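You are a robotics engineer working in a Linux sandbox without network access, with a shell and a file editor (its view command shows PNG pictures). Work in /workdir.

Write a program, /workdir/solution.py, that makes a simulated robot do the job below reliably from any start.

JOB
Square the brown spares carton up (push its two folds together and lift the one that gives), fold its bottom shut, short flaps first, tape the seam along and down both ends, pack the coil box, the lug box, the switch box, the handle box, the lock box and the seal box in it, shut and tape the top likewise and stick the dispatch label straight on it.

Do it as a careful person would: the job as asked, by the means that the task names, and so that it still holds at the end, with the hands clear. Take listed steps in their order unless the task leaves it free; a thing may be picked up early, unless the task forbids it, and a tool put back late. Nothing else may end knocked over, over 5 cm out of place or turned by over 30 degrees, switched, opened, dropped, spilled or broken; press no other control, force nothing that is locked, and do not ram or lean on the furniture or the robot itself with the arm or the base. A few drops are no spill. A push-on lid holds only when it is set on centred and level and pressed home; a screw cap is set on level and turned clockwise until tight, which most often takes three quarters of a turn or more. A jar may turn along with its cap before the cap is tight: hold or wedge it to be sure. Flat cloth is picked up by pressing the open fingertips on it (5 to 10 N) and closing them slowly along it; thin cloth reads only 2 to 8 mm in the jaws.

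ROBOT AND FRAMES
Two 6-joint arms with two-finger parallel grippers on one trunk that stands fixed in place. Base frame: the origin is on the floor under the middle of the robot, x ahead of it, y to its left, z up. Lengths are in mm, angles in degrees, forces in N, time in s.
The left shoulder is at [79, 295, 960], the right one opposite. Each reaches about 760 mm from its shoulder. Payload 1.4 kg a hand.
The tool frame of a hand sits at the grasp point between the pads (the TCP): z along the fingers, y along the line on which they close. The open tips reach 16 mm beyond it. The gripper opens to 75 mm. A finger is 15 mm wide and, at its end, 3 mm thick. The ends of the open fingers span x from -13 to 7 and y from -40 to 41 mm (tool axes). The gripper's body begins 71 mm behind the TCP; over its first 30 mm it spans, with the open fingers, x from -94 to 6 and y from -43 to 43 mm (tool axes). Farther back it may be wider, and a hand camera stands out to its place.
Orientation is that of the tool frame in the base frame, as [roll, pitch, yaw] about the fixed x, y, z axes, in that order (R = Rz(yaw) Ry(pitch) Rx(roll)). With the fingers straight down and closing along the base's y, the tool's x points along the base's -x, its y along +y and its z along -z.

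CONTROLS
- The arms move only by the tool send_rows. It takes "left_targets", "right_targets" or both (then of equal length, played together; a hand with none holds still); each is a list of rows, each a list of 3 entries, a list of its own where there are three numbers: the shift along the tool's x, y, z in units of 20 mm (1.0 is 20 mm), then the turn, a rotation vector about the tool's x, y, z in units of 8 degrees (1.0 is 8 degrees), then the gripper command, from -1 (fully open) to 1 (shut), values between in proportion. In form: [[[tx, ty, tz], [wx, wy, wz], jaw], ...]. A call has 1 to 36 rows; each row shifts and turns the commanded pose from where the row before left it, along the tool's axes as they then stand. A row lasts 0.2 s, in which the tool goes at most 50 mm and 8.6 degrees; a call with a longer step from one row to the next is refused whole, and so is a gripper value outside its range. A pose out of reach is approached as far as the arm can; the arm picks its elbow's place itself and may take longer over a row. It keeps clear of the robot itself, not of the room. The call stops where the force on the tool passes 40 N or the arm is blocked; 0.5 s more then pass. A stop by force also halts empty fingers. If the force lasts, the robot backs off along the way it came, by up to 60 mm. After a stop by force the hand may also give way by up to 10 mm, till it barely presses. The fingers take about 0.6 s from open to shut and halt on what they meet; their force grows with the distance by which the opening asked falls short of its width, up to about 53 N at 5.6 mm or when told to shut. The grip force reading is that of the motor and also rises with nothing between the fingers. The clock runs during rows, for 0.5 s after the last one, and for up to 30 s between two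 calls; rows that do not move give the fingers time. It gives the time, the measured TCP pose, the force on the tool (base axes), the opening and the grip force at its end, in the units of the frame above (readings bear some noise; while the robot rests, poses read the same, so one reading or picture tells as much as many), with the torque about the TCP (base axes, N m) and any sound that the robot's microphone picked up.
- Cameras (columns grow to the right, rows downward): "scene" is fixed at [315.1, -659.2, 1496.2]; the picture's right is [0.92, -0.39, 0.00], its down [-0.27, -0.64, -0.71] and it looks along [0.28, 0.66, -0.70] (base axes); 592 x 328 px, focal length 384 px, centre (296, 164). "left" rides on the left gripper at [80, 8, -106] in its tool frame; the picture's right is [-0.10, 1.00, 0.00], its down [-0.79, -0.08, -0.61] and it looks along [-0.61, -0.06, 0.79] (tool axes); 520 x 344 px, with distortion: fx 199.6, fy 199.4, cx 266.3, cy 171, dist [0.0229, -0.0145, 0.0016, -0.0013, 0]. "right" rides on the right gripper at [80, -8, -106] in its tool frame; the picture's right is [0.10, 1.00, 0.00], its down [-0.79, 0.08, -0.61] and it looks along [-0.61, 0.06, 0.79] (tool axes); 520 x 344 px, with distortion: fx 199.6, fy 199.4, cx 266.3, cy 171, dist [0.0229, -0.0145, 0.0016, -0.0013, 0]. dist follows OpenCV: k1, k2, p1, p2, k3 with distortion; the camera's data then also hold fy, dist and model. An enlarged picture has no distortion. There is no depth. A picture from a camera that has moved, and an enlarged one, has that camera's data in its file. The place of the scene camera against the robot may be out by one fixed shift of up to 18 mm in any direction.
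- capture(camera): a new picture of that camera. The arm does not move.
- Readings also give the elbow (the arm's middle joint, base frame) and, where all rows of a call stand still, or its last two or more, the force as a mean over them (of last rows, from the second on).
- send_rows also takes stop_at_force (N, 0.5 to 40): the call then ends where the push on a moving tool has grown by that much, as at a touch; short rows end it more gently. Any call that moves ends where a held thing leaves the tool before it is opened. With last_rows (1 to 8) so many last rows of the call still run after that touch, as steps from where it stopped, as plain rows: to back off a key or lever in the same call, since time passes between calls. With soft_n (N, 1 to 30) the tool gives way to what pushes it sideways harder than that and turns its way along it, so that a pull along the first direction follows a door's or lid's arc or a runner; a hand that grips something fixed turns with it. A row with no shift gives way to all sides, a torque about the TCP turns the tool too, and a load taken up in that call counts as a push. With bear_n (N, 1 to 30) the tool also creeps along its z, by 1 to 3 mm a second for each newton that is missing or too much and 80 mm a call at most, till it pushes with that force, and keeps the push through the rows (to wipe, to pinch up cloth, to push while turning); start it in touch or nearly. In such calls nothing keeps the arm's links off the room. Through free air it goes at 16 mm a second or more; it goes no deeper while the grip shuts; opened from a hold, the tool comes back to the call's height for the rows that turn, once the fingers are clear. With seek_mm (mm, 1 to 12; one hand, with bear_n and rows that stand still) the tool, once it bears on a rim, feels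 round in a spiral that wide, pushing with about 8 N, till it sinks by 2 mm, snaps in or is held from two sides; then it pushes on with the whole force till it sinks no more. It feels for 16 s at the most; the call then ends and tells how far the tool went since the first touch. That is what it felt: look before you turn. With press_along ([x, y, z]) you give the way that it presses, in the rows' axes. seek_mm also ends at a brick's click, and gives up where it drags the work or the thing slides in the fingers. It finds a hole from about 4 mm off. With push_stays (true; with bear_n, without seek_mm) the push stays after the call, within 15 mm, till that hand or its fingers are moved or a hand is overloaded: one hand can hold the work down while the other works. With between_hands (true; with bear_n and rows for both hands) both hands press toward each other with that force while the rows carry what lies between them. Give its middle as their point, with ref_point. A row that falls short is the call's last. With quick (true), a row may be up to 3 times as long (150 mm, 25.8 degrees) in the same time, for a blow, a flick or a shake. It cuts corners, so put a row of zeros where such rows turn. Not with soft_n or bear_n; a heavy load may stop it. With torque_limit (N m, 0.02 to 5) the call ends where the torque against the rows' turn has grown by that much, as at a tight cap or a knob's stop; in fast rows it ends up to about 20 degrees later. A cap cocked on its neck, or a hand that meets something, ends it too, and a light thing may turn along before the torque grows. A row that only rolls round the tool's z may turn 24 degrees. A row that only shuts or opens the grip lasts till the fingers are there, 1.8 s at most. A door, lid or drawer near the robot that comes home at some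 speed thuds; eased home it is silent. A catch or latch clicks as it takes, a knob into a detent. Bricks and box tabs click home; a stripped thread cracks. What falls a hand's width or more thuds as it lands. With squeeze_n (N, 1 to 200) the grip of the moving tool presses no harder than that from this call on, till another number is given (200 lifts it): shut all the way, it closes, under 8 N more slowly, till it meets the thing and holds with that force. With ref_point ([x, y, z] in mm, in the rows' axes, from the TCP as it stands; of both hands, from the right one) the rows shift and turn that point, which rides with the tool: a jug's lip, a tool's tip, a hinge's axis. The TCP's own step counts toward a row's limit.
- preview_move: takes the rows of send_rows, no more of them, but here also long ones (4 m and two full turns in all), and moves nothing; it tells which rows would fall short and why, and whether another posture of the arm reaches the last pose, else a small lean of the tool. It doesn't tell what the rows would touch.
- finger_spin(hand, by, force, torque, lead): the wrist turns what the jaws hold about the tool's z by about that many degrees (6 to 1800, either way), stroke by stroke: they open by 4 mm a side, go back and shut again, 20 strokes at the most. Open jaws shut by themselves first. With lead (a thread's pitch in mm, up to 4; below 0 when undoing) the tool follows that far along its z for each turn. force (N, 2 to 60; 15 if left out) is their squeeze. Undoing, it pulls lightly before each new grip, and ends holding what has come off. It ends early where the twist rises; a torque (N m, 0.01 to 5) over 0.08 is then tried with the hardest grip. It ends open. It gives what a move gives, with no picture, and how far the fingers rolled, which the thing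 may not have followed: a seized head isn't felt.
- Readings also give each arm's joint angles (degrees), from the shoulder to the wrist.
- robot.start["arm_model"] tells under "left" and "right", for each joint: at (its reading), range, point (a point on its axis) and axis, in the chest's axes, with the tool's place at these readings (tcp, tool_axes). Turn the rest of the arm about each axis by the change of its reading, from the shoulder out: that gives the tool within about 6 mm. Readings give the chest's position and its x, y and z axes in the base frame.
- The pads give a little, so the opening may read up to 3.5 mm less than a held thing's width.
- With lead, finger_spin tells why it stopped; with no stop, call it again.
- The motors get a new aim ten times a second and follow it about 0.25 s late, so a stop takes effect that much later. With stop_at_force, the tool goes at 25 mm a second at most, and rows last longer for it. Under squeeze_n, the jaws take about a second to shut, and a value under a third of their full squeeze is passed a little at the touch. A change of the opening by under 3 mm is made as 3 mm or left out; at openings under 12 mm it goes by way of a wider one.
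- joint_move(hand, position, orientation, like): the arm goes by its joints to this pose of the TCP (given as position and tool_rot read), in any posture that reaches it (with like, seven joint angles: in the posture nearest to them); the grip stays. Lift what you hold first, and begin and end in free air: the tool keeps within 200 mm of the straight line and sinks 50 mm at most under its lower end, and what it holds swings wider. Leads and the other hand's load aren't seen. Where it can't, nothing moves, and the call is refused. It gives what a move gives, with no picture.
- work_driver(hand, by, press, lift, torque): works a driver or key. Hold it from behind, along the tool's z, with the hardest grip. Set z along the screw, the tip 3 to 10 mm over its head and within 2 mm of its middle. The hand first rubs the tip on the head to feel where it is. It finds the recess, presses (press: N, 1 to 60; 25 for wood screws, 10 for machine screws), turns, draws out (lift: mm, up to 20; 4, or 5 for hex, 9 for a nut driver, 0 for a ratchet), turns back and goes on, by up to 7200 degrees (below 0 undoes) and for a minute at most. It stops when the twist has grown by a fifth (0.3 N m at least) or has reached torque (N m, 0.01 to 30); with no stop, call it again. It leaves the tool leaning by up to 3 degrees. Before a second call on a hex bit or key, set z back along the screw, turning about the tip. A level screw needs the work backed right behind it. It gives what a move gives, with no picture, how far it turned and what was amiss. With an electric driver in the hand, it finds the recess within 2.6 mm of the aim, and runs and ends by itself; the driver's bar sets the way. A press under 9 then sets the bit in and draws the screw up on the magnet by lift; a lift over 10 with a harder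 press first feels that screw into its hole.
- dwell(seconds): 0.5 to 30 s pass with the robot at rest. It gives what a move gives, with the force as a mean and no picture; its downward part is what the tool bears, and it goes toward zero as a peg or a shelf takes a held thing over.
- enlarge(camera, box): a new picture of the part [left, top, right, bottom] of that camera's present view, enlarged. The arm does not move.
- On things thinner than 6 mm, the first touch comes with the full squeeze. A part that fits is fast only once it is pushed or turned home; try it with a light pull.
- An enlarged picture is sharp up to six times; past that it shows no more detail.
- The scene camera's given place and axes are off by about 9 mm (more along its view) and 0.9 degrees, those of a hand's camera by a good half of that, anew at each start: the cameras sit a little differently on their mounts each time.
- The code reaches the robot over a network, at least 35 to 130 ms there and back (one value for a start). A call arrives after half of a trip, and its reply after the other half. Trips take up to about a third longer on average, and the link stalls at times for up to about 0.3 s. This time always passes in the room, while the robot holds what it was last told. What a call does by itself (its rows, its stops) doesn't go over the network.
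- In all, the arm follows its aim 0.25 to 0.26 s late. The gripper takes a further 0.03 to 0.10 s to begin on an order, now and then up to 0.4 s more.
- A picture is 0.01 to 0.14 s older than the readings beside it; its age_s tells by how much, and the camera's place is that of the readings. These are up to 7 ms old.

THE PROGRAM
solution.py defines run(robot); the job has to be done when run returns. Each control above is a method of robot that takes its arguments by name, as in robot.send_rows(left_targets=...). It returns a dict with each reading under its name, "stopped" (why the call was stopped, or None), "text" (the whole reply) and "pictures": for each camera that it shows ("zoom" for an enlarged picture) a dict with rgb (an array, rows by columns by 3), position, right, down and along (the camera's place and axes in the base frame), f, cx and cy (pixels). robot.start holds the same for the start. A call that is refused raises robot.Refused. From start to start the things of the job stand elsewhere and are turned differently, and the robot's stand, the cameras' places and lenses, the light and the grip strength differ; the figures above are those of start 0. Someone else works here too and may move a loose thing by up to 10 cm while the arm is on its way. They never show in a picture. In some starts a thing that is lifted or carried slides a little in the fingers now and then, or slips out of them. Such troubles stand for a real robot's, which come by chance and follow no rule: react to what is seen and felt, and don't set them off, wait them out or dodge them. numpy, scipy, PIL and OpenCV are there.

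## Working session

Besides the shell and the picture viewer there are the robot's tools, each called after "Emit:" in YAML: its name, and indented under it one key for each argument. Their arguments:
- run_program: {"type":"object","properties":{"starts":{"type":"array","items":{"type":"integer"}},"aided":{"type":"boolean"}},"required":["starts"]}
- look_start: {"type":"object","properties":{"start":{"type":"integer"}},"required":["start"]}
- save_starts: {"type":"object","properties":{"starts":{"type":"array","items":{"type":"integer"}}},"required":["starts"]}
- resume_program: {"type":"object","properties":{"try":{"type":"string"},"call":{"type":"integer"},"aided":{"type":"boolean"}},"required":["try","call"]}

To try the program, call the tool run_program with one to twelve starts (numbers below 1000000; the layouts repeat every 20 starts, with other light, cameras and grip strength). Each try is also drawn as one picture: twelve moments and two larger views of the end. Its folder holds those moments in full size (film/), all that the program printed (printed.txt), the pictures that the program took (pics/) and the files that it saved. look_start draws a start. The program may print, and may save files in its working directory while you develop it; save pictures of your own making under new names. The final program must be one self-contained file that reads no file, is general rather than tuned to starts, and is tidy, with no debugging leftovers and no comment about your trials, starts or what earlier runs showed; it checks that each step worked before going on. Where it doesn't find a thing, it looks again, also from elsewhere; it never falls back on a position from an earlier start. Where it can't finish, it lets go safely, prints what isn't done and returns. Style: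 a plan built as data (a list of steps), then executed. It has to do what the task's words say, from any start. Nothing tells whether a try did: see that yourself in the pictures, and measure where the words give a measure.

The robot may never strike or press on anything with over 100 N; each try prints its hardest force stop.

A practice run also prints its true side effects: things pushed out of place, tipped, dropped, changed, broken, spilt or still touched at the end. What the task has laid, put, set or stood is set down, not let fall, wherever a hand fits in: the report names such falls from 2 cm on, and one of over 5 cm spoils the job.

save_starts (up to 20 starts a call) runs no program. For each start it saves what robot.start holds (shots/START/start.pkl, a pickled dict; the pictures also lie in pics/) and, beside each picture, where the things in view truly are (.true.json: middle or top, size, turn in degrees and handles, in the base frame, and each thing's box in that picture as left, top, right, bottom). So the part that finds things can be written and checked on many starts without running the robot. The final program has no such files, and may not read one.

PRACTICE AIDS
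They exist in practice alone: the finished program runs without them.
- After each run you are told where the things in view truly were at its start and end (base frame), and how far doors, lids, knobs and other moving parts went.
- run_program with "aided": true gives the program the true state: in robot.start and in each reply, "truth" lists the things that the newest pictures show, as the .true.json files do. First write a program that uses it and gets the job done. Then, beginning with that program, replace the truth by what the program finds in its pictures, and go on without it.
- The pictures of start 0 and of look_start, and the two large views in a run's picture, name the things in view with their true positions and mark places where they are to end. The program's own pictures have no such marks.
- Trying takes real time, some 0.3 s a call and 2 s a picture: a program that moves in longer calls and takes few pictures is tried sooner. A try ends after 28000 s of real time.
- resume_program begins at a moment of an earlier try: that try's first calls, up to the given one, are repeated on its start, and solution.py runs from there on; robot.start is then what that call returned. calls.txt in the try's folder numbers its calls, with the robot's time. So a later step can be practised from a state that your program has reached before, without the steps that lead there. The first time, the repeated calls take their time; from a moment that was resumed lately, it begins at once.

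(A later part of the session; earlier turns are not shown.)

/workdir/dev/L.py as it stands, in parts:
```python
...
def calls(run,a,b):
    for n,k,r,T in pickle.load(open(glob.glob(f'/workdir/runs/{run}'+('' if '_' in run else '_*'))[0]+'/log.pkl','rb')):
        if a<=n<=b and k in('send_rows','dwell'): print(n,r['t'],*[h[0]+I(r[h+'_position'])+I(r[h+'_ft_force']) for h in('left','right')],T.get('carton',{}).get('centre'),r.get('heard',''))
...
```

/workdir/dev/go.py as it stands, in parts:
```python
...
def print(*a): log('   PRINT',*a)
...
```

```bash
cd /workdir/dev && cat src/20_arm.py src/40_job.py
```

```text
# -------------------------------------------------------------------------------------------------------- arms

JOINT_LOW = vec(-148, -88, 20, -88, -88, -118)
JOINT_HIGH = vec(148, 118, 175, 88, 88, 118)
JOINT_AXES = (Z, Y, Y, Y, -X, Z)
JOINT_SHIFTS = (ZERO, 20 * X, 264 * Z, vec(-60, 0, 245), 74 * Z, ZERO)
STRAIGHT = atan(60, 245)    # the elbow's angle at full stretch
JOINT_GIVE = np.degrees(1 / vec(80, 80, 80, 10, 10, 10))    # degrees that a joint yields for each N m
FLEX = 0.055    # how far the links bend besides, as a share of that
LINK_WEIGHTS = ((1, 132 * Z, 14.4), (2, vec(-30, 0, 122), 9.6), (3, 59 * Z, 4.6), (5, 67 * Z, 9.8))
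WRIST_TO_TCP = vec(44, 0, 166.3)
TIP = vec(-3, 0, 16)    # the middle of the fingers' ends, in the tool frame
OPEN = 75.0

# Balls (x, y, z, radius) that cover the links, the gripper's body with its camera, and one finger.
LINK_BALLS = {0: [(0, 0, 30, 55)], 1: [(0, 0, 90, 38), (0, 0, 170, 38), (0, 0, 264, 55)],
              2: [(-55, 0, 20, 46), (-60, 0, 90, 35), (-60, 0, 140, 34), (-60, 0, 190, 35), (-60, 0, 245, 45)],
              3: [(0, 0, 74, 36), (-52, 0, 74, 29), (-82, 0, 74, 29), (-38, 0, 34, 32)]}
HAND_BALLS = [(-44, 0, -125, 33), (-78, 0, -116, 18), (8, 0, -120, 10), (32, 0, -117, 10), (56, 0, -115, 11),
              (83, 0, -112, 22)] + [(x, y, -86, 19) for x in (-10, -44, -78) for y in (-27, 0, 27)]
FINGER_BALLS = [(2, 1, 11, 5), (-9, 1, 11, 5), (-2, 2, -4, 8), (-15, 2, -8, 8), (-3, 1, -26, 9), (-25, 1, -27, 9),
                (-3, 2, -48, 10), (-40, 2, -44, 10), (-5, 6, -64, 12), (-60, 4, -57, 11), (-82, 6, -65, 12)]
FINGER_ENDS, LINKS = 12, 13    # so many of an arm's first balls cover the ends of its fingers, and of its last its links


def placed(frame, balls):
    """Local balls as they lie in a frame, or in each of an array of frames."""
    balls = np.asarray(balls, float)
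    centres = frame.p[..., None, :] + balls[:, :3] @ np.swapaxes(frame.R, -1, -2)
    return np.concatenate([centres, np.broadcast_to(balls[:, 3:], centres.shape[:-1] + (1,))], axis=-1)


class Aim(NamedTuple):
    """Where a tool is truly to be, and the force and torque that it is to exert there."""
    pose: Pose
    force: np.ndarray = ZERO
    torque: np.ndarray = ZERO

    @staticmethod
    def at(point, R, force=ZERO, part=TIP):
        """The aim that brings a part of the tool, by default its tip, to a point and pushes with it."""
        lever = R @ part
        return Aim(Pose(point - lever, R), force, np.cross(lever, force) / 1000)

    @staticmethod
    def against(point, R, direction, force=0.0, drag=ZERO):
        """The aim that touches a point with the edge of the tip that leads in a direction, and pushes that way."""
        return Aim.at(point, R, force * direction + drag, TIP + vec(9, 3, 0) * np.clip(direction @ R / 0.15, -1, 1))

    def relaxed(self):
        return Aim(self.pose)

    def shifted(self, shift):
        return self._replace(pose=self.pose.shifted(shift))

    def towards(self, other, share):
        return Aim(self.pose.towards(other.pose, share), self.force + (other.force - self.force) * share,
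                   self.torque + (other.torque - self.torque) * share)


class Load(NamedTuple):
    """What a hand carries: balls that cover it, its weight and its centre of mass, in the tool frame."""
    balls: tuple = ()
    weight: float = 0.0
    centre: np.ndarray = ZERO
    box: object = None


class Arm:
    """Kinematics and state of one arm. Joint angles are the links' true ones unless they are called `motor`."""

    def __init__(self, name):
        self.name = name
        self.side = 1 if name == 'left' else -1
        self.base = vec(60, 300 * self.side, 960)
        self.offset = np.zeros(6)    # true less motor angles, found by the calibration
        self.flex = FLEX
        self.shift = ZERO            # true less given place of the base
        self.mount = Pose()          # the camera in the tool frame
        self.trim = np.zeros(6)      # added to the command to make up for friction
        self.load = Load()
        self.gap = OPEN
        self.aim = self.command = self.reading = None

    def frames(self, q):
        frame, frames = Pose(self.base + self.shift), []
        for joint in range(6):
            frame = frame @ Pose(JOINT_SHIFTS[joint], spin(JOINT_AXES[joint], q[..., joint]))
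            frames.append(frame)
        return frames

    def tool(self, q):
        return self.frames(q)[-1] @ Pose(WRIST_TO_TCP)

    def solve(self, pose):
        """Joint angles for a pose; out of reach, the elbow comes out beyond its range."""
        wrist = pose(-WRIST_TO_TCP) - self.base - self.shift
        yaw = atan(wrist[..., 1], wrist[..., 0])
        ahead, across = np.moveaxis(spin(Z, yaw)[..., :2], -1, 0)
        x, z = pose.R[..., 0], pose.R[..., 2]
        pitch = wrap(atan(dot(z, ahead), z[..., 2]) - 150) + 150
        out, up = dot(wrist, ahead) - 20 - 74 * sin(pitch), wrist[..., 2] - 74 * cos(pitch)
        fore = norm(JOINT_SHIFTS[3])
        bend = np.degrees(np.arccos(np.clip((out ** 2 + up ** 2 - 264 ** 2 - fore ** 2) / (2 * 264 * fore), -1, 1)))
        shoulder = atan(out, up) - atan(fore * sin(bend), 264 + fore * cos(bend))
        elbow = bend + STRAIGHT
        level = ahead * cos(pitch)[..., None] - Z * sin(pitch)[..., None]
        return np.stack([yaw, shoulder, elbow, pitch - shoulder - elbow,
                         np.degrees(np.arcsin(np.clip(dot(z, across), -1, 1))),
                         atan(dot(x, np.cross(z, level)), dot(x, level))], axis=-1)

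    @staticmethod
    def margin(q):
        """How far the joints are from the ends of their ranges; a nearly straight elbow counts by the reach left."""
        reach_left = 516 * (cos(3.1) - cos((q[..., 2] - STRAIGHT) / 2))
        return np.minimum(np.minimum(q - JOINT_LOW, JOINT_HIGH - q).min(axis=-1), 1.5 + 0.6 * reach_left)

    def shifted_in_reach(self, aim, shift):
        trials = (aim.shifted(share * shift) for share in (1, 0.6, 0.3))
        return next((trial for trial in trials if self.margin(self.solve(trial.pose)) > -2), aim)

    def balls(self, q, gap=None, load=None):
        """Balls that cover the arm, its hand and its load."""
        gap = self.gap if gap is None else gap
        frames = self.frames(q)
        hand = [(x, side * (y + gap / 2), z, r) for x, y, z, r in FINGER_BALLS for side in (-1, 1)]
        hand += HAND_BALLS + list((load or self.load).balls)
        links = [placed(frames[link], balls) for link, balls in LINK_BALLS.items()]
        return np.concatenate([placed(frames[-1] @ Pose(WRIST_TO_TCP), hand)] + links, axis=-2)

    @staticmethod
    def elbow_room(balls):
        """How far the hand and its load are from the same arm's shoulder and upper arm."""
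        return separation(balls[..., :-LINKS, :], balls[..., -LINKS:4 - LINKS, :])

    def efforts(self, q, force=ZERO, torque=ZERO):
        """The joint torques that bear the arm itself, and those that bear its load and exert a wrench."""
        frames = self.frames(q)
        tool = frames[-1] @ Pose(WRIST_TO_TCP)
        axes = np.array([frame.R @ axis for frame, axis in zip(frames, JOINT_AXES)])
        origins = np.array([frame.p for frame in frames])

        def torques(point, push):
            return dot(axes, np.cross(point - origins, push)) / 1000

        own = sum(torques(frames[link](centre), weight * Z) * (np.arange(6) <= link)
                  for link, centre, weight in LINK_WEIGHTS)
        return own, torques(tool.p, force) + axes @ torque + torques(tool(self.load.centre), self.load.weight * Z)

    def true_joints(self, motor, force=ZERO, torque=ZERO):
        return motor + self.offset - self.flex * JOINT_GIVE * sum(self.efforts(motor, force, torque))

    def command_for(self, aim):
        """The pose to command so that the soft joints come to rest at an aim."""
        q = self.solve(aim.pose)
        own, extra = self.efforts(q, aim.force, aim.torque)
        motor = q - self.offset + JOINT_GIVE * (self.flex * (own + extra) + extra) + self.trim
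        if self.margin(q) < -6:
            raise Trouble(f'a place is out of reach of the {self.name} hand')
        return self.tool(np.clip(motor, JOINT_LOW, JOINT_HIGH)).shifted(-self.shift)

    @property
    def motor(self):
        return self.solve(self.reading.shifted(self.shift))

    @property
    def q(self):
        return self.true_joints(self.motor, self.aim.force, self.aim.torque)

    @property
    def pose(self):
        return self.tool(self.q)

    def is_at(self, aim):
        return (self.aim.pose.distance(aim.pose) < 1).all()


# ------------------------------------------------------------------------------------------------------ motion

ROW_LIMIT = vec(48, 8.3)    # length and angle of one row
ROWS_PER_CALL = 36


class Rig:
    """Moves the two arms."""

    def __init__(self, robot):
        self.robot = robot
        self.left, self.right = self.arms = Arm('left'), Arm('right')
        self.reply = None
        self.sounds = []
        self.note(robot.start)
        for arm in self.arms:
            self.resume(arm)

    def note(self, reply):
        self.reply = reply
        if reply.get('heard'):
            self.sounds.append(str(reply['heard']))
        for arm in self.arms:
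            turn = Rotation.from_euler('xyz', reply[f'{arm.name}_tool_rot'], degrees=True)
            arm.reading = Pose(vec(*reply[f'{arm.name}_position']), turn.as_matrix())

    @staticmethod
    def resume(arm):
        """Take up from where the arm is, as the robot does after a stop."""
        arm.command, arm.trim = arm.reading, np.zeros(6)
        arm.aim = Aim(arm.tool(np.clip(arm.true_joints(arm.motor), JOINT_LOW, JOINT_HIGH)))

    def opening(self, arm):
        return self.reply[f'{arm.name}_finger_gap']

    def send(self, commands, **options):
        """Play equally long lists of commanded poses, one list for each arm that moves."""
        for first in range(0, max(map(len, commands.values())), ROWS_PER_CALL):
            targets = {}
            for arm, poses in commands.items():
                rows = targets[f'{arm.name}_targets'] = []
                for pose in poses[first:first + ROWS_PER_CALL]:
                    step, arm.command = arm.command.inverse() @ pose, pose
                    rows.append([(step.p / 20).tolist(), (to_rotvec(step.R) / 8).tolist(), 1 - 2 * arm.gap / OPEN])
            self.note(self.robot.send_rows(**targets, **options))
            fault = self.reply['stopped'] or next((key for key in self.reply if 'out of reach' in key), None)
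            if fault:
                for arm in commands:
                    self.resume(arm)
                raise Trouble(fault)

    def move(self, paths, speed=30, **options):
        """Take each arm straight through its list of aims, in step with the other, at `speed` mm a row."""
        pace = vec(speed, min(speed / 3, 8))
        commands = {arm: [arm.command] for arm in paths}
        stations = {arm: [arm.aim] + list(path) for arm, path in paths.items()}
        for leg in range(max(map(len, paths.values()))):
            ends = {arm: (aims[min(leg, len(aims) - 1)], aims[min(leg + 1, len(aims) - 1)])
                    for arm, aims in stations.items()}
            rows = max(max(arm.command_for(a).distance(arm.command_for(b)) / pace) for arm, (a, b) in ends.items())
            for share in np.linspace(0, 1, int(rows) + 2)[1:]:
                poses = {arm: arm.command_for(a.towards(b, share)) for arm, (a, b) in ends.items()}
                self.append_rows(commands, poses)
        for arm, aims in stations.items():
            arm.aim = aims[-1]
        self.send({arm: poses[1:] for arm, poses in commands.items()}, **options)

    @staticmethod
    def append_rows(commands, poses):
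        """Extend the commands to the given poses in as many rows as the row limit calls for."""
        rows = int(max((commands[arm][-1].distance(pose) / ROW_LIMIT).max() for arm, pose in poses.items())) + 1
        for arm, pose in poses.items():
            last = commands[arm][-1]
            commands[arm] += [last.towards(pose, row / rows) for row in range(1, rows + 1)]

    def track(self, paths, speed, part=TIP, normal=ZERO, squeezing=False):
        """Move in contact, making up at each aim for the last one's error; gives the shifts that this took.

        What the arms yield along the normal of a surface, or to a thing squeezed between them, is left as it is.
        """
        shifts = np.zeros((len(paths), 3))
        for aims in zip(*paths.values()):
            self.move({arm: [arm.shifted_in_reach(aim, shift)] for arm, aim, shift in zip(paths, aims, shifts)}, speed)
            wanted = np.array([aim.pose(part) for aim in aims])
            errors = wanted - [arm.pose(part) for arm in paths]
            if norm(errors).max() > 45:
                raise Trouble('something holds a hand back')
            normal = unit(wanted[0] - wanted[1]) if squeezing else normal
            yielded = (errors - squeezing * errors.mean(axis=0)) @ normal
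            shifts = np.clip(shifts + 0.7 * (errors - np.outer(yielded, normal)), -20, 20)
        return shifts

    def settle(self, *arms):
        """In free air, make up for what friction has left between the hands and their aims."""
        for _ in range(3):
            off = [arm for arm in arms if (arm.pose.distance(arm.aim.pose) > (1.5, 1.0)).any()]
            if not off:
                return
            for arm in off:
                arm.trim = np.clip(arm.trim + 0.8 * (arm.solve(arm.aim.pose) - arm.q), -2, 2)
            self.move({arm: [arm.aim] for arm in off})

    def grip(self, arm, gap, squeeze=200):
        """Open or shut the jaws; gives the opening that they reach."""
        arm.gap = float(gap)
        self.send({arm: [arm.command] * 3}, squeeze_n=squeeze)
        return self.opening(arm)

    def wait(self, seconds):
        self.note(self.robot.dwell(seconds=seconds))

    def other(self, arm):
        return self.right if arm is self.left else self.left

    def route(self, arm, goal, blocks):
        """Joint angles that lead to a goal clear of the blocks and of the other arm."""
        start, other = arm.solve(arm.aim.pose), self.other(arm).balls(self.other(arm).q)

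        def room(q):
            balls = arm.balls(q)
            outreach = dot(arm.frames(q)[-1].p - arm.base, spin(Z, q[..., 0])[..., 0]) - 20
            return np.min([clearance(balls, blocks), separation(balls, other) - 25, arm.elbow_room(balls), outreach], axis=0)

        def sampled(corners):
            return np.concatenate([np.linspace(a, b, int(abs(b - a).max() / 3) + 2)[1:]
                                   for a, b in zip(corners, corners[1:])])

        def raised(q, share):
            return q + share * (vec(q[0], -25, 95, 60, 0, q[5]) - q)

        shares = sorted(itertools.product((0, 0.2, 0.45, 0.7, 1), repeat=2), key=sum)
        detours = [[raised(start, a), raised(goal, b)] for a, b in shares]
        scatter = np.random.default_rng(0).normal(0, 25, (60, 6))
        detours += [[np.clip(raised((start + goal) / 2, 0.5) + d, JOINT_LOW + 5, JOINT_HIGH - 5)] for d in scatter]
        at_start, at_goal = room(start), room(goal)
        for wanted in (30, 12, 3):
            for detour in detours:
                path = sampled([start, *detour, goal])
                near_ends = np.minimum(at_start + 0.5 * abs(path - start).max(axis=1),
                                       at_goal + 0.5 * abs(path - goal).max(axis=1))
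                if (room(path) >= np.minimum(wanted, near_ends - 4)).all():
                    return path
        raise Trouble(f'no free way for the {arm.name} arm')

    def swing(self, arm, goal, blocks, speed=45):
        """Go through free air to some joint angles."""
        if arm.margin(goal) < -1:
            raise Trouble(f'a place is out of reach of the {arm.name} hand')
        if abs(goal - arm.solve(arm.aim.pose)).max() < 0.1:
            return
        arm.trim = np.zeros(6)
        commands = {arm: [arm.command]}
        poses = [arm.command_for(Aim(arm.tool(q))) for q in self.route(arm, goal, blocks)]
        for pose, following in zip(poses, poses[1:]):
            if (commands[arm][-1].distance(following) > ROW_LIMIT * speed / 48).any():
                self.append_rows(commands, {arm: pose})
        self.append_rows(commands, {arm: poses[-1]})
        arm.aim = Aim(arm.tool(goal))
        self.send({arm: commands[arm][1:] + poses[-1:]})


# --------------------------------------------------------------------------------------------------- workplace

# Joint angles of the right arm; the left one mirrors them.
SURVEY = np.array([(-25, 10, 90, 80, 0, 0), (-35, 42, 55, 78, 10, 70), (-15, 22, 95, 45, 45, 95),
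                   (0, -15, 125, 20, 15, 40), (10, 45, 45, 82, -5, 5), (25, 40, 60, 65, -35, -80),
                   (15, 10, 120, 0, -35, -100), (20, -20, 100, 70, 0, 0)])
ASIDE = vec(-25, -25, 100, 70, 0, 0)
BODY = [Block.between((-300, -420, 0), (170, 420, 890)), Block.between((-300, -70, 0), (15, 70, 2000))]    # trunk and mast
REST = {'gun': vec(-35, -20, 140, -15, 0, 0), 'left': vec(-20, -20, 100, 70, 0, 0), 'right': vec(6, -35, 102, 84, 0, -22)}


def rests(arm):
    return arm.is_at(Aim(arm.tool(REST[arm.name])))


def mirrored(arm, q):
    return q * vec(-arm.side, 1, 1, 1, -arm.side, -arm.side)


class Way(NamedTuple):
    """One of the ways in which an arm could go through a manoeuvre."""
    arm: Arm
    aims: list
    gap: float = 0.0
    cost: float = 0.0
    note: object = None

    def joints(self):
        return self.arm.solve(Pose(*map(np.array, zip(*(aim.pose for aim in self.aims)))))


class Job:
    """The robot and all that it knows about its workplace."""

    def __init__(self, robot):
        self.rig = Rig(robot)
        self.left, self.right = self.arms = self.rig.arms
        self.cameras = Cameras(self.rig)
        self.edge, self.left_end, self.right_end = 200.0, 2000.0, -2000.0
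        self.things = {}     # what stands on the table, by name
        self.packed = {}     # the boxes in the carton, by their places in its frame
        self.stations = {}   # where the carton is worked on
        self.gun_place = self.held_gun = self.held_label = None
        self.rubbed = False
        self.wall_bend = 140 # how far the walls are bent in order to come back square
        self.attempt = 0     # how often the present step has failed

    @property
    def carton(self):
        return self.things['carton']

    @property
    def carton_weight(self):
        return 1 + 1.1 * len(self.packed)

    def update_carton(self, **changes):
        self.things['carton'] = replace(self.carton, **changes)

    @property
    def table(self):
        return Block.between((self.edge - 10, -2000, 0), (2000, 2000, TABLE if self.things else TABLE + 90))

    def obstacles(self, *but):
        wall = Block.between((0, self.right_end - 200, 0), (2000, self.right_end, 2000))
        return [wall, *BODY] + [block for name, thing in self.things.items() if name not in but for block in thing.blocks()]

    def swing(self, arm, goal):
        """Go through free air to a pose or to joint angles; a resting arm makes way."""
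        goal, other = arm.solve(goal) if isinstance(goal, Pose) else goal, self.rig.other(arm)
        blocks = self.obstacles() + [self.table]
        if rests(other) and separation(arm.balls(goal), other.balls(other.q)) < 90:
            self.rig.swing(other, mirrored(other, ASIDE), blocks)
        self.rig.swing(arm, goal, blocks)

    def rest(self, *arms):
        """Take the arms out of the way, to where their cameras overlook the table."""
        for arm in arms or self.arms:
            self.swing(arm, REST['gun' if arm.load.weight else arm.name])

    def look(self, thing, margin=60, cameras=None):
        """Close-ups of a thing and its surroundings from the scene's camera (None) and the hands'."""
        points, margin = np.concatenate(thing.solids()), vec(margin, margin, 0)
        around = Block.between(points.min(axis=0) - margin, points.max(axis=0) + margin)
        views = [self.cameras.close_up(camera, around) for camera in cameras or (None, *self.arms)]
        if not any(views):
            raise Trouble('no camera faces the work')
        return [view for view in views if view]

    def look_at_load(self, arm, thing):
        """Close-ups of what a hand carries, which is otherwise masked along with the arm."""
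        load, arm.load = arm.load, arm.load._replace(balls=())
        try:
            return self.look(thing, 25, (None, self.right))
        finally:
            arm.load = load

    def peer_at(self, point, normal, seed):
        """Take a hand's camera, by a short way, to where it has a clear view of a spot on a surface."""
        choices = []
        for arm, other in itertools.permutations(self.arms):
            q = np.random.default_rng(seed).uniform(JOINT_LOW + 10, JOINT_HIGH - 10, (300000, 6))
            camera = arm.tool(q) @ arm.mount
            sight = point - camera.p
            local = (sight[:, None] @ camera.R)[:, 0]
            facing = (abs(local[:, :2]) + 65 < local[:, 2:] * (1.25, 0.85)).all(axis=1) & (unit(sight) @ normal < -0.5)
            facing &= abs(norm(sight) - 290) < 130
            balls, others = arm.balls(q[facing]), other.balls(other.q)
            line = np.linspace(camera.p[facing] + 45 * unit(sight[facing]), point, 20, axis=1)
            beam = np.insert(line, 3, np.linspace(8, 45, 20), axis=-1)
            room = np.min([separation(beam, balls), separation(beam, others), separation(balls, others) - 90,
                           arm.elbow_room(balls) - 30, clearance(balls, self.obstacles() + [self.table]) - 30], axis=0)
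            choices += [(norm(each - arm.q), arm, each) for each in q[facing][room > 0]]
        _, arm, q = needed(min(choices, key=lambda choice: choice[0], default=None), 'get a clear view')
        self.swing(arm, q)
        return arm

    def rate(self, way, touching=(), scenes=None):
        """How easy a way is, or each of an array of ways, from 0 (at a joint's limit or grazing something) to 1.

        The fingers may touch the table and the things named in `touching`, but the rest of the arm may not.
        Where these things move, `scenes` gives their blocks for each aim.
        """
        q = way.joints()
        ease = np.minimum((way.arm.margin(q).min(axis=0) - 3) / 10, 1)
        if np.all(ease < 0):
            return ease
        balls = way.arm.balls(q, way.gap)
        body = way.arm.balls(q, way.gap, Load())[..., FINGER_ENDS:, :]
        room = [*clearance(balls, self.obstacles(*touching)) - 3, *clearance(body, [self.table])]
        if scenes is not None:
            room += [clearance(part, blocks) for part, blocks in zip(body, scenes)]
        else:
            room += [clearance(body, self.things[name].blocks()).min(axis=0) for name in touching]
        return np.minimum(ease, np.min(room, axis=0) / 15)

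    def merit(self, ways, touching=()):
        """The ease less the cost of the best of some ways."""
        rated = ((self.rate(way, touching), way.cost) for way in ways)
        return max((ease - cost for ease, cost in rated if ease > 0), default=-99)

    def choose(self, ways, touching=(), scenes=None):
        """The best of some ways, while the other arm stays where it is."""
        best, best_score = None, -np.inf
        for way in sorted(ways, key=lambda way: way.cost):
            if 1 - way.cost <= best_score:
                break
            ease, other = self.rate(way, touching, scenes), self.rig.other(way.arm)
            if ease > 0 and not rests(other):
                ease = min(ease, apart(way.arm.balls(way.joints(), way.gap), other.balls(other.q)))
            if ease > 0 and ease - way.cost > best_score:
                best, best_score = way, ease - way.cost
        return best

    def choose_pair(self, ways, touching=(), scenes=None):
        """The best ways for the left and the right arm to go through together."""
        rated = sorted(((self.rate(way, touching, scenes), way) for way in ways), key=lambda pair: pair[1].cost - pair[0])
        sides = [[(ease, way) for ease, way in rated if way.arm is arm and ease > 0][:30] for arm in self.arms]
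        sides = [[(ease, way, way.arm.balls(way.joints(), way.gap)) for ease, way in side] for side in sides]
        best, best_score = None, -np.inf
        for (ease_a, a, balls_a), (ease_b, b, balls_b) in itertools.product(*sides):
            eases = ease_a, ease_b, apart(balls_a, balls_b)
            score = min(eases) + sum(eases) / 3 - a.cost - b.cost
            if min(eases) > 0 and score > best_score:
                best, best_score = (a, b), score
        return best

    def begin(self, *ways):
        """Go through free air to the ways' first aims."""
        for way in ways:
            if not way.arm.load.balls:
                way.arm.gap = way.gap
            self.swing(way.arm, way.aims[0].pose)
        self.rig.settle(*(way.arm for way in ways))

    def follow(self, ways, first, last=None, speed=12):
        """Go through a part of the ways' aims, given as for a slice."""
        self.rig.move({way.arm: way.aims[first:last] for way in ways}, speed)


def apart(balls, others):
    """How well two arms keep out of each other's way, up to 1."""
    return min((separation(balls, others).min() - 15) / 30, 1)


def needed(found, what):
    if found is None:
        raise Trouble(f'there is no way to {what}')
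    return found


def bearing(arm, point):
    """The heading from an arm's base to a point."""
    return atan(point[1] - arm.base[1], point[0] - arm.base[0])


def survey(job):
    """Look around, calibrate arms and cameras, and find everything."""
    views, job.things = [], {}
    for arm in job.arms:
        arm.gap = 0
        for q in SURVEY + np.random.default_rng(job.attempt).normal(0, 2 * job.attempt, SURVEY.shape):
            job.swing(arm, mirrored(arm, np.clip(q, JOINT_LOW + 5, JOINT_HIGH - 5)))
            views.append(job.cameras.take(arm))
    views.append(job.cameras.take())
    size = np.tile(views[-1].shape[::-1], 2)
    views += [job.cameras.take(box=vec(x, y, x + 0.45, y + 0.45) * size) for x in (0.15, 0.5) for y in (0.1, 0.5)]
    calibration = Calibration(job.cameras, views)
    calibration.refine((0.12, 0.08, 0.05, 0.03, 0.02, 0.012, 0.008, 0.006, 0.005, 0.005))
    job.cameras.find_casts(views)
    if calibration.refine((0.02, 0.012, 0.008, 0.005, 0.005, 0.005), find_flat_carton(views)) > 0.002:
        raise Trouble('the pictures do not agree with each other')
    job.edge, job.left_end, job.right_end = find_table(views)
    feeder, label = find_feeder(views, job.edge)
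    job.things = {'carton': find_flat_carton(views), 'card': find_card(views, job.edge), 'gun': find_gun(views),
                  'feeder': feeder, 'label': label}
    job.gun_place = job.things['gun']
    note_boxes(job, views)
    lay_out(job)


def lay_out(job):
    job.stations = {station: choose_station(job, station) for station in STATIONS}


def all_found(job):
    return all(name in job.things for name in BOXES)
```

```bash
cd /workdir/dev && cat L.py | head -80; cat sm; awk '/== 16 /,/AGAIN 1 #465/' ../runs/072_start21/log.txt | cut -c1-220
```

```text
import glob,pickle,json,sys,os,time
exec(compile(''.join(open(f).read() for f in sorted(glob.glob('/workdir/dev/src/*.py'))),'src','exec'))
np.set_printoptions(precision=1,suppress=True,linewidth=170)
def I(v): return '('+','.join('%d'%round(x) for x in v)+')'
def loadviews(run): return pickle.load(open(glob.glob(f'/workdir/runs/{run}'+('' if '_' in run else '_*'))[0]+'/views.pkl','rb'))
def mont(ims,cols,sc=1,out='/workdir/pics/m.png'):
    ims=[cv2.resize(i,None,fx=sc,fy=sc,interpolation=cv2.INTER_AREA if sc<1 else cv2.INTER_CUBIC) for i in ims]; ims=[i if i.ndim==3 else np.dstack([i]*3) for i in ims]
    H=max(i.shape[0] for i in ims);W=max(i.shape[1] for i in ims); M=np.zeros(((len(ims)+cols-1)//cols*H,cols*W,3),np.uint8)
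    for k,i in enumerate(ims): M[k//cols*H:k//cols*H+i.shape[0],k%cols*W:k%cols*W+i.shape[1]]=i
    cv2.imwrite(out,M[:,:,::-1])
EDG=[(a,b) for a in range(8) for b in range(a) if bin(a^b).count('1')==1]
def draw(v,blocks,k=1,col=(255,0,0),im=None):
    im=cv2.resize(v.rgb,None,fx=k,fy=k,interpolation=cv2.INTER_CUBIC) if im is None else im
    for b in blocks:
        if (v.pose.local(b.corners())[:,2]<10).any(): continue
        P=(((v.project(b.corners())+.5)*k-.5)*16).round().astype(int)
        for i,j in EDG: cv2.line(im,tuple(map(int,P[i])),tuple(map(int,P[j])),col,1,cv2.LINE_AA,4)
    return im
def tblock(t): return Block(Pose(vec(*t['centre']),spin(Z,t['yaw'])),vec(*t['size'])/2)
log=print
exec(open('/workdir/dev/why.py').read()); WHY=1
def state(run,n):
    "a job from a checkpoint whose arms go where they are told"
    j,T=pickle.load(open(glob.glob(f'/workdir/runs/{run}'+('' if '_' in run else '_*'))[0]+f'/state{n}.pkl','rb')); j.T=T; ideal(j); return j
def ideal(j):
    def send(commands,**k):
        for a,p in commands.items(): a.command=a.reading=p[-1]
    j.rig.send=send; j.rig.wait=lambda s:0
    globals().update(see_carton=lambda job,*a,**k:(job.rest(),job.carton)[1], locate_box=lambda job,n:job.things[n])
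def calls(run,a,b):
    for n,k,r,T in pickle.load(open(glob.glob(f'/workdir/runs/{run}'+('' if '_' in run else '_*'))[0]+'/log.pkl','rb')):
        if a<=n<=b and k in('send_rows','dwell'): print(n,r['t'],*[h[0]+I(r[h+'_position'])+I(r[h+'_ft_force']) for h in('left','right')],T.get('carton',{}).get('centre'),r.get('heard',''))
def ideal_gun(j):
    def grasp(job,way): job.begin(way); job.rig.move({job.right:way.aims[1:2]})
    globals().update(locate_gun=lambda job:job.things['gun'],grasp_gun=grasp); j.rig.opening=lambda a:25
def dry(j,a,b=None):
    ideal_gun(j); globals().update(see_held_gun=lambda job:0)
    for k,s in list(enumerate(PLAN))[a:b]:
        if WHY: print(k,s.name)
        j.rest(); carry_out(j,s)
def ideal_boxes(j):
    op={}
    def grip(a,gap,squeeze=200):
        a.gap=gap; w=gap
        if squeeze==BOX_SQUEEZE:
            b=min((j.things[n] for n in BOXES if n in j.things),key=lambda b:norm(b.middle.p-a.aim.pose.p)); w=b.size[int(abs(a.aim.pose.R[:,1]@b.foot.R[:,1])>.7)]
        elif gap==0: w=25
        op[a]=w; return w
    j.rig.grip=grip; j.rig.opening=lambda a:op.get(a,25)
def dry(j,a,b=None):
    ideal_gun(j); ideal_boxes(j); globals().update(see_held_gun=lambda job:0)
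    for k,s in list(enumerate(PLAN))[a:b]:
        j.k=k
        if WHY: print(k,s.name)
        j.rest(); carry_out(j,s)
def perfect():
    Rig.track=lambda s,paths,speed,*a,**k:(s.move(paths,speed),np.zeros((len(paths),3)))[1]; Rig.settle=lambda s,*a:0
    Arm.q=property(lambda a:a.solve(a.aim.pose))
#!/bin/bash
# only the unusual lines of a run's logs
n=$(ls /workdir/runs | tail -1 | cut -c1-3); for r in ${@:-$n}; do for d in /workdir/runs/${r}*; do echo "# $(basename $d)"; awk '/^==/{h=$0; if($0~/AGAIN/){print h; h=""}; next} /EXC|NOT OK|NO WAY|FAILED|FINISHED|Error|MOVED|off|File|!!/{ if($0~/!!/ && $0~/^[^{]*\{.heard.: .(snap|rip|, )*.\}$/) next; if(h!="")print h; h=""; if($0~/NOT OK/)print s; print} /seen/{s=$0}' $d/log.txt | cut -c1-${W:-190} | tail -${N:-25}; done; done
== 16 turn the carton back  #391
   seen (397,-145,-88) corner 90  (90,90,90,90) | true bb=90 fb=90 lb=92 lw=88 rb=90 c(315,-144,866) -88 90
CHECKPOINT 410  t 787.7
== 17 lay it down  #410
   seen (394,-146,-90) corner 90  (90,90,90,90) | true bb=90 fb=90 ft=1 lb=92 lw=88 rb=90 c(314,-140,866) -91 90
   NOT OK
== 17 lay it down AGAIN 1 #428
   seen (366,-144,-90) corner 90 lying (0,0,0,0) | true bb=90 fb=90 ft=1 lb=91 lw=88 rb=90 c(238,-141,862) -90 88
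CHECKPOINT 447  t 851.6
== 18 stand it on its bottom  #447
   seen (389,-140,-90) corner 91 lying (0,0,0,0) | true bb=90 fb=90 lb=91 lt=1 lw=88 rb=89 rt=1 c(261,-139,866) -90 90
   NOT OK
== 18 stand it on its bottom AGAIN 1 #465
```

```bash
cd /workdir/dev && cat > y_.py <<'E'
from L import *
calls('072_start21',410,465)
print(); calls('072_start30',436,472)
E
python3 y_.py; ls ../runs/072_start21/pics | tail -12;  ls ../runs/072_start30/pics | tail -6; cat b.py; cat harness.py 2>/dev/null | head -120; ls
```

```text
410 787.7 l(282,216,1077)(0,0,-1) r(208,-298,1091)(0,-1,-1) [315.0, -144.0, 866.0] 
411 792.4 l(383,6,869)(0,0,1) r(208,-298,1091)(0,-1,-1) [315.0, -144.0, 866.0] 
412 795.3 l(383,6,869)(-1,0,1) r(387,-293,865)(1,0,0) [315.0, -144.0, 866.0] 
413 796.4 l(380,7,865)(0,1,0) r(387,-293,865)(0,0,0) [315.0, -144.0, 866.0] 
414 797.2 l(381,8,865)(0,0,0) r(388,-292,866)(-1,0,0) [315.0, -144.0, 866.0] 
415 798.1 l(381,9,864)(-1,1,0) r(389,-292,867)(1,0,0) [315.0, -144.0, 866.0] 
416 799.9 l(383,-17,868)(0,4,0) r(388,-265,867)(0,-4,0) [315.0, -141.0, 866.0] 
417 801.2 l(382,-17,881)(0,4,-1) r(387,-265,884)(0,-3,-1) [314.0, -141.0, 881.0] 
418 802.9 l(384,-17,909)(0,3,-1) r(386,-265,905)(0,-3,-1) [316.0, -141.0, 922.0] 
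419 804.5 l(389,-17,916)(-3,4,-1) r(390,-266,917)(0,-4,0) [326.0, -140.0, 946.0] 
420 806.2 l(392,-17,913)(-1,4,-1) r(392,-265,914)(-1,-3,0) [318.0, -142.0, 920.0] 
421 807.8 l(398,-18,901)(-2,4,-1) r(395,-266,901)(0,-4,0) [320.0, -143.0, 906.0] 
422 809.8 l(402,-15,876)(-2,4,-1) r(393,-263,884)(-2,-5,2) [314.0, -136.0, 873.0] 
423 812.5 l(404,7,830)(3,-2,-1) r(402,-291,837)(0,2,0) [314.0, -140.0, 866.0] 
424 815.7 l(284,212,1078)(0,0,2) r(402,-291,837)(0,0,0) [314.0, -140.0, 866.0] 
425 818.6 l(284,212,1078)(0,0,1) r(210,-294,1094)(0,0,0) [314.0, -140.0, 866.0] 
429 823.9 l(384,7,870)(-1,1,1) r(210,-294,1094)(-1,0,-1) [314.0, -140.0, 866.0] 
430 826.8 l(384,7,870)(0,-1,0) r(381,-295,864)(0,0,0) [314.0, -140.0, 866.0] 
431 827.7 l(382,6,866)(0,1,1) r(379,-294,863)(0,0,0) [314.0, -140.0, 866.0] 
432 828.5 l(383,7,864)(-1,-1,0) r(379,-293,866)(0,0,0) [314.0, -140.0, 866.0] 
433 829.4 l(385,6,866)(0,0,0) r(379,-293,866)(0,1,-1) [314.0, -140.0, 866.0] 
434 831.2 l(384,-19,867)(-1,5,1) r(379,-266,868)(0,-5,0) [315.0, -140.0, 867.0] 
435 832.5 l(384,-18,880)(0,5,-2) r(377,-265,886)(1,-4,-1) [313.0, -139.0, 882.0] 
436 834.1 l(386,-18,906)(0,5,-1) r(380,-266,907)(0,-5,-1) [317.0, -140.0, 922.0] 
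437 835.8 l(390,-18,915)(-1,4,-1) r(384,-266,919)(0,-4,-1) [327.0, -140.0, 947.0] 
438 837.5 l(393,-18,914)(-3,4,-1) r(389,-266,915)(0,-4,0) [338.0, -142.0, 954.0] 
439 839.1 l(398,-17,901)(-3,6,0) r(394,-264,906)(-1,-3,0) [330.0, -141.0, 927.0] 
440 840.8 l(401,-17,884)(-1,4,2) r(396,-265,882)(-1,-3,1) [327.0, -140.0, 918.0] 
441 843.7 l(404,6,829)(-3,1,0) r(399,-289,845)(-1,0,0) [238.0, -141.0, 862.0] 
442 847.0 l(284,214,1079)(0,0,0) r(399,-289,845)(-1,1,0) [238.0, -141.0, 862.0] 
443 849.9 l(284,214,1079)(1,0,1) r(207,-297,1095)(0,0,1) [238.0, -141.0, 862.0] 
447 851.6 l(284,214,1079)(0,-1,0) r(207,-297,1095)(0,0,1) [238.0, -141.0, 862.0] 
448 856.4 l(356,11,821)(0,0,1) r(206,-298,1094)(0,-1,0) [238.0, -141.0, 862.0] 
449 859.5 l(355,10,820)(0,0,0) r(355,-291,817)(0,0,0) [238.0, -141.0, 862.0] 
450 860.3 l(356,11,819)(0,-1,-1) r(353,-289,818)(0,1,0) [238.0, -141.0, 862.0] 
451 861.2 l(355,10,819)(0,0,0) r(352,-289,820)(0,0,-1) [238.0, -141.0, 862.0] 
452 862.0 l(355,10,819)(0,0,0) r(354,-290,822)(1,1,0) [238.0, -141.0, 862.0] 
453 864.1 l(353,-18,821)(-1,4,1) r(353,-266,822)(0,-4,-1) [238.0, -140.0, 862.0] 
454 865.3 l(351,-17,834)(0,2,-2) r(351,-264,838)(0,-3,-2) [232.0, -138.0, 863.0] 
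455 867.1 l(356,-16,848)(-1,3,-1) r(357,-264,852)(-2,-3,-2) [231.0, -139.0, 863.0] 
456 868.7 l(374,-17,863)(-1,4,1) r(371,-265,866)(-1,-3,-1) [239.0, -140.0, 866.0] 
457 870.4 l(385,-17,861)(-1,4,0) r(381,-265,866)(-1,-3,0) [247.0, -140.0, 867.0] 
458 872.1 l(393,-17,854)(-3,5,0) r(390,-265,858)(-2,-4,0) [255.0, -141.0, 868.0] 
459 873.9 l(404,-17,843)(-2,5,0) r(398,-264,847)(-3,-3,1) [261.0, -137.0, 866.0] 
460 876.4 l(405,7,802)(1,0,-1) r(402,-291,819)(-1,1,0) [261.0, -139.0, 866.0] 
461 879.5 l(283,213,1080)(1,1,0) r(402,-291,819)(-1,0,0) [261.0, -139.0, 866.0] 
462 882.7 l(283,213,1080)(0,0,0) r(213,-296,1093)(1,1,0) [261.0, -139.0, 866.0] 

436 817.9 l(394,-18,897)(-1,0,2) r(229,-301,1101)(-1,0,1) [336.0, -159.0, 866.0] 
437 820.8 l(394,-18,897)(1,0,1) r(391,-316,880)(0,0,0) [336.0, -159.0, 866.0] 
438 821.6 l(389,-17,891)(0,0,-2) r(393,-316,879)(0,1,0) [336.0, -159.0, 866.0] 
439 822.4 l(388,-17,890)(1,0,-1) r(393,-316,879)(0,0,0) [336.0, -159.0, 866.0] 
440 823.2 l(389,-18,891)(-1,1,1) r(393,-316,879)(1,0,0) [336.0, -159.0, 866.0] 
441 825.0 l(388,-46,898)(0,4,-1) r(391,-287,880)(0,-4,0) [336.0, -157.0, 866.0] 
442 826.2 l(388,-45,912)(0,4,-1) r(391,-286,895)(0,-4,-1) [335.0, -156.0, 880.0] 
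443 827.8 l(394,-47,930)(-1,4,-2) r(398,-288,914)(1,-4,0) [339.0, -157.0, 919.0] 
444 829.6 l(397,-48,941)(-1,4,0) r(400,-288,923)(-1,-4,0) [346.0, -158.0, 949.0] 
445 831.2 l(402,-46,929)(-2,5,1) r(403,-287,915)(-1,-3,-1) [358.0, -157.0, 957.0] 
446 832.9 l(406,-45,912)(1,4,-2) r(405,-286,897)(-2,-3,0) [374.0, -156.0, 954.0] 
447 834.5 l(408,-43,882)(-2,4,0) r(408,-284,869)(-2,-4,-1) [392.0, -156.0, 936.0] 
448 837.1 l(410,-20,838)(1,0,0) r(407,-311,822)(0,-1,1) [412.0, -157.0, 895.0] 
449 839.9 l(302,201,1089)(1,0,1) r(407,-311,822)(-1,1,0) [412.0, -157.0, 895.0] 
450 842.7 l(302,201,1089)(0,0,0) r(230,-300,1103)(-1,0,0) [412.0, -157.0, 895.0] 
454 844.1 l(302,201,1089)(1,0,1) r(230,-300,1103)(0,0,0) [412.0, -157.0, 895.0] 
455 848.6 l(383,-20,849)(0,0,0) r(230,-300,1103)(1,0,0) [412.0, -157.0, 895.0] 
456 851.6 l(383,-20,849)(0,-1,0) r(398,-315,832)(0,0,0) [412.0, -157.0, 895.0] 
457 852.4 l(381,-19,842)(0,1,1) r(398,-315,832)(0,-1,0) [412.0, -157.0, 895.0] 
458 853.2 l(381,-18,841)(0,0,0) r(398,-315,832)(0,0,0) [412.0, -157.0, 895.0] 
459 854.0 l(380,-18,842)(0,0,0) r(398,-315,832)(1,0,0) [412.0, -157.0, 895.0] 
460 855.9 l(380,-45,848)(-1,3,2) r(394,-287,832)(0,-4,1) [412.0, -156.0, 895.0] 
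461 857.0 l(383,-46,864)(0,4,0) r(393,-286,848)(0,-4,-2) [402.0, -155.0, 909.0] 
462 858.6 l(386,-47,875)(0,4,-1) r(398,-287,859)(-1,-3,-1) [395.0, -154.0, 919.0] 
463 860.2 l(391,-49,882)(-1,5,0) r(403,-287,869)(0,-4,-1) [398.0, -155.0, 925.0] 
464 861.8 l(397,-49,879)(-2,5,0) r(406,-287,863)(0,-4,-1) [415.0, -156.0, 924.0] 
465 863.4 l(403,-48,867)(-1,4,0) r(408,-286,850)(-2,-3,0) [423.0, -156.0, 912.0] 
466 865.0 l(407,-48,849)(1,3,-1) r(409,-286,832)(-3,-3,-1) [412.0, -158.0, 897.0] 
467 867.6 l(406,-19,808)(-2,1,0) r(406,-312,799)(-1,0,1) [414.0, -158.0, 895.0] 
468 870.8 l(304,202,1090)(1,-1,2) r(406,-312,799)(0,0,0) [414.0, -158.0, 895.0] 
469 873.8 l(304,201,1090)(1,0,1) r(228,-300,1100)(-1,0,0) [414.0, -158.0, 895.0] 
547_zoom.json
547_zoom.png
548_zoom.json
548_zoom.png
549_zoom.json
549_zoom.png
565_zoom.json
565_zoom.png
566_zoom.json
566_zoom.png
567_zoom.json
567_zoom.png
571_zoom.json
571_zoom.png
572_zoom.json
572_zoom.png
573_zoom.json
573_zoom.png
"b.py EXP [RUN CALL] : build a dev solution.py"
import sys,glob,base64,zlib
extra=''.join(a+'\n' for a in sys.argv if '=' in a); sys.argv=[a for a in sys.argv if '=' not in a]
src=''.join(open(f).read() for f in sorted(glob.glob('/workdir/dev/src/*.py')))
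if sys.argv[1]=='final': out=src.rstrip()+'\n'
else:
    res=None
    if len(sys.argv)>2:
        d=glob.glob(f'/workdir/runs/{sys.argv[2]}'+('' if '_' in sys.argv[2] else '_*'))[0]; res=(int(sys.argv[3]),base64.b64encode(zlib.compress(open(f'{d}/state{sys.argv[3]}.pkl','rb').read())))
    out="__name__='L';"+src+f'RESUME={res!r}\n'+open('/workdir/dev/tail.py').read()+open('/workdir/dev/why.py').read()+open(f'/workdir/dev/{sys.argv[1]}.py').read()+extra
compile(out,'s','exec'); open('/workdir/solution.py','w').write(out)
import subprocess
r=subprocess.run([sys.executable,'-c','''
import runpy,pickle,os
os.chdir('/tmp')
class R:
    start=pickle.load(open('/workdir/shots/0/start.pkl','rb')); Refused=KeyError
    def __getattr__(s,k):
        def f(**kw): print('smoke ok',k,flush=True); os._exit(0)
        return f
runpy.run_path('/workdir/solution.py')['run'](R()); print(open('log.txt').read()[-600:])
'''],capture_output=True,text=True); print((r.stdout+r.stderr)[-700:].strip())
L.py
b.py
ba0.py
ba1.py
body.py
cache
dry.py
dry2.py
e1.py
e10.py
e11.py
e12.py
e13.py
e14.py
e15.py
e16.py
e2.py
e3.py
e4.py
e5.py
e6.py
e7.py
e8.py
e9.py
ed.py
f1.py
feas.py
fmap.py
g1.py
g2.py
g3.py
go.py
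kin.py
lay.py
lg
lib0.py
mk.sh
mont.py
mv.py
o1
o2
ortho0.py
p1.py
p2.py
s1.py
sm
src
t1.py
t2.py
t3.py
t4.py
t_.py
tail.py
why.py
x_.py
y_.py
z_.py
```

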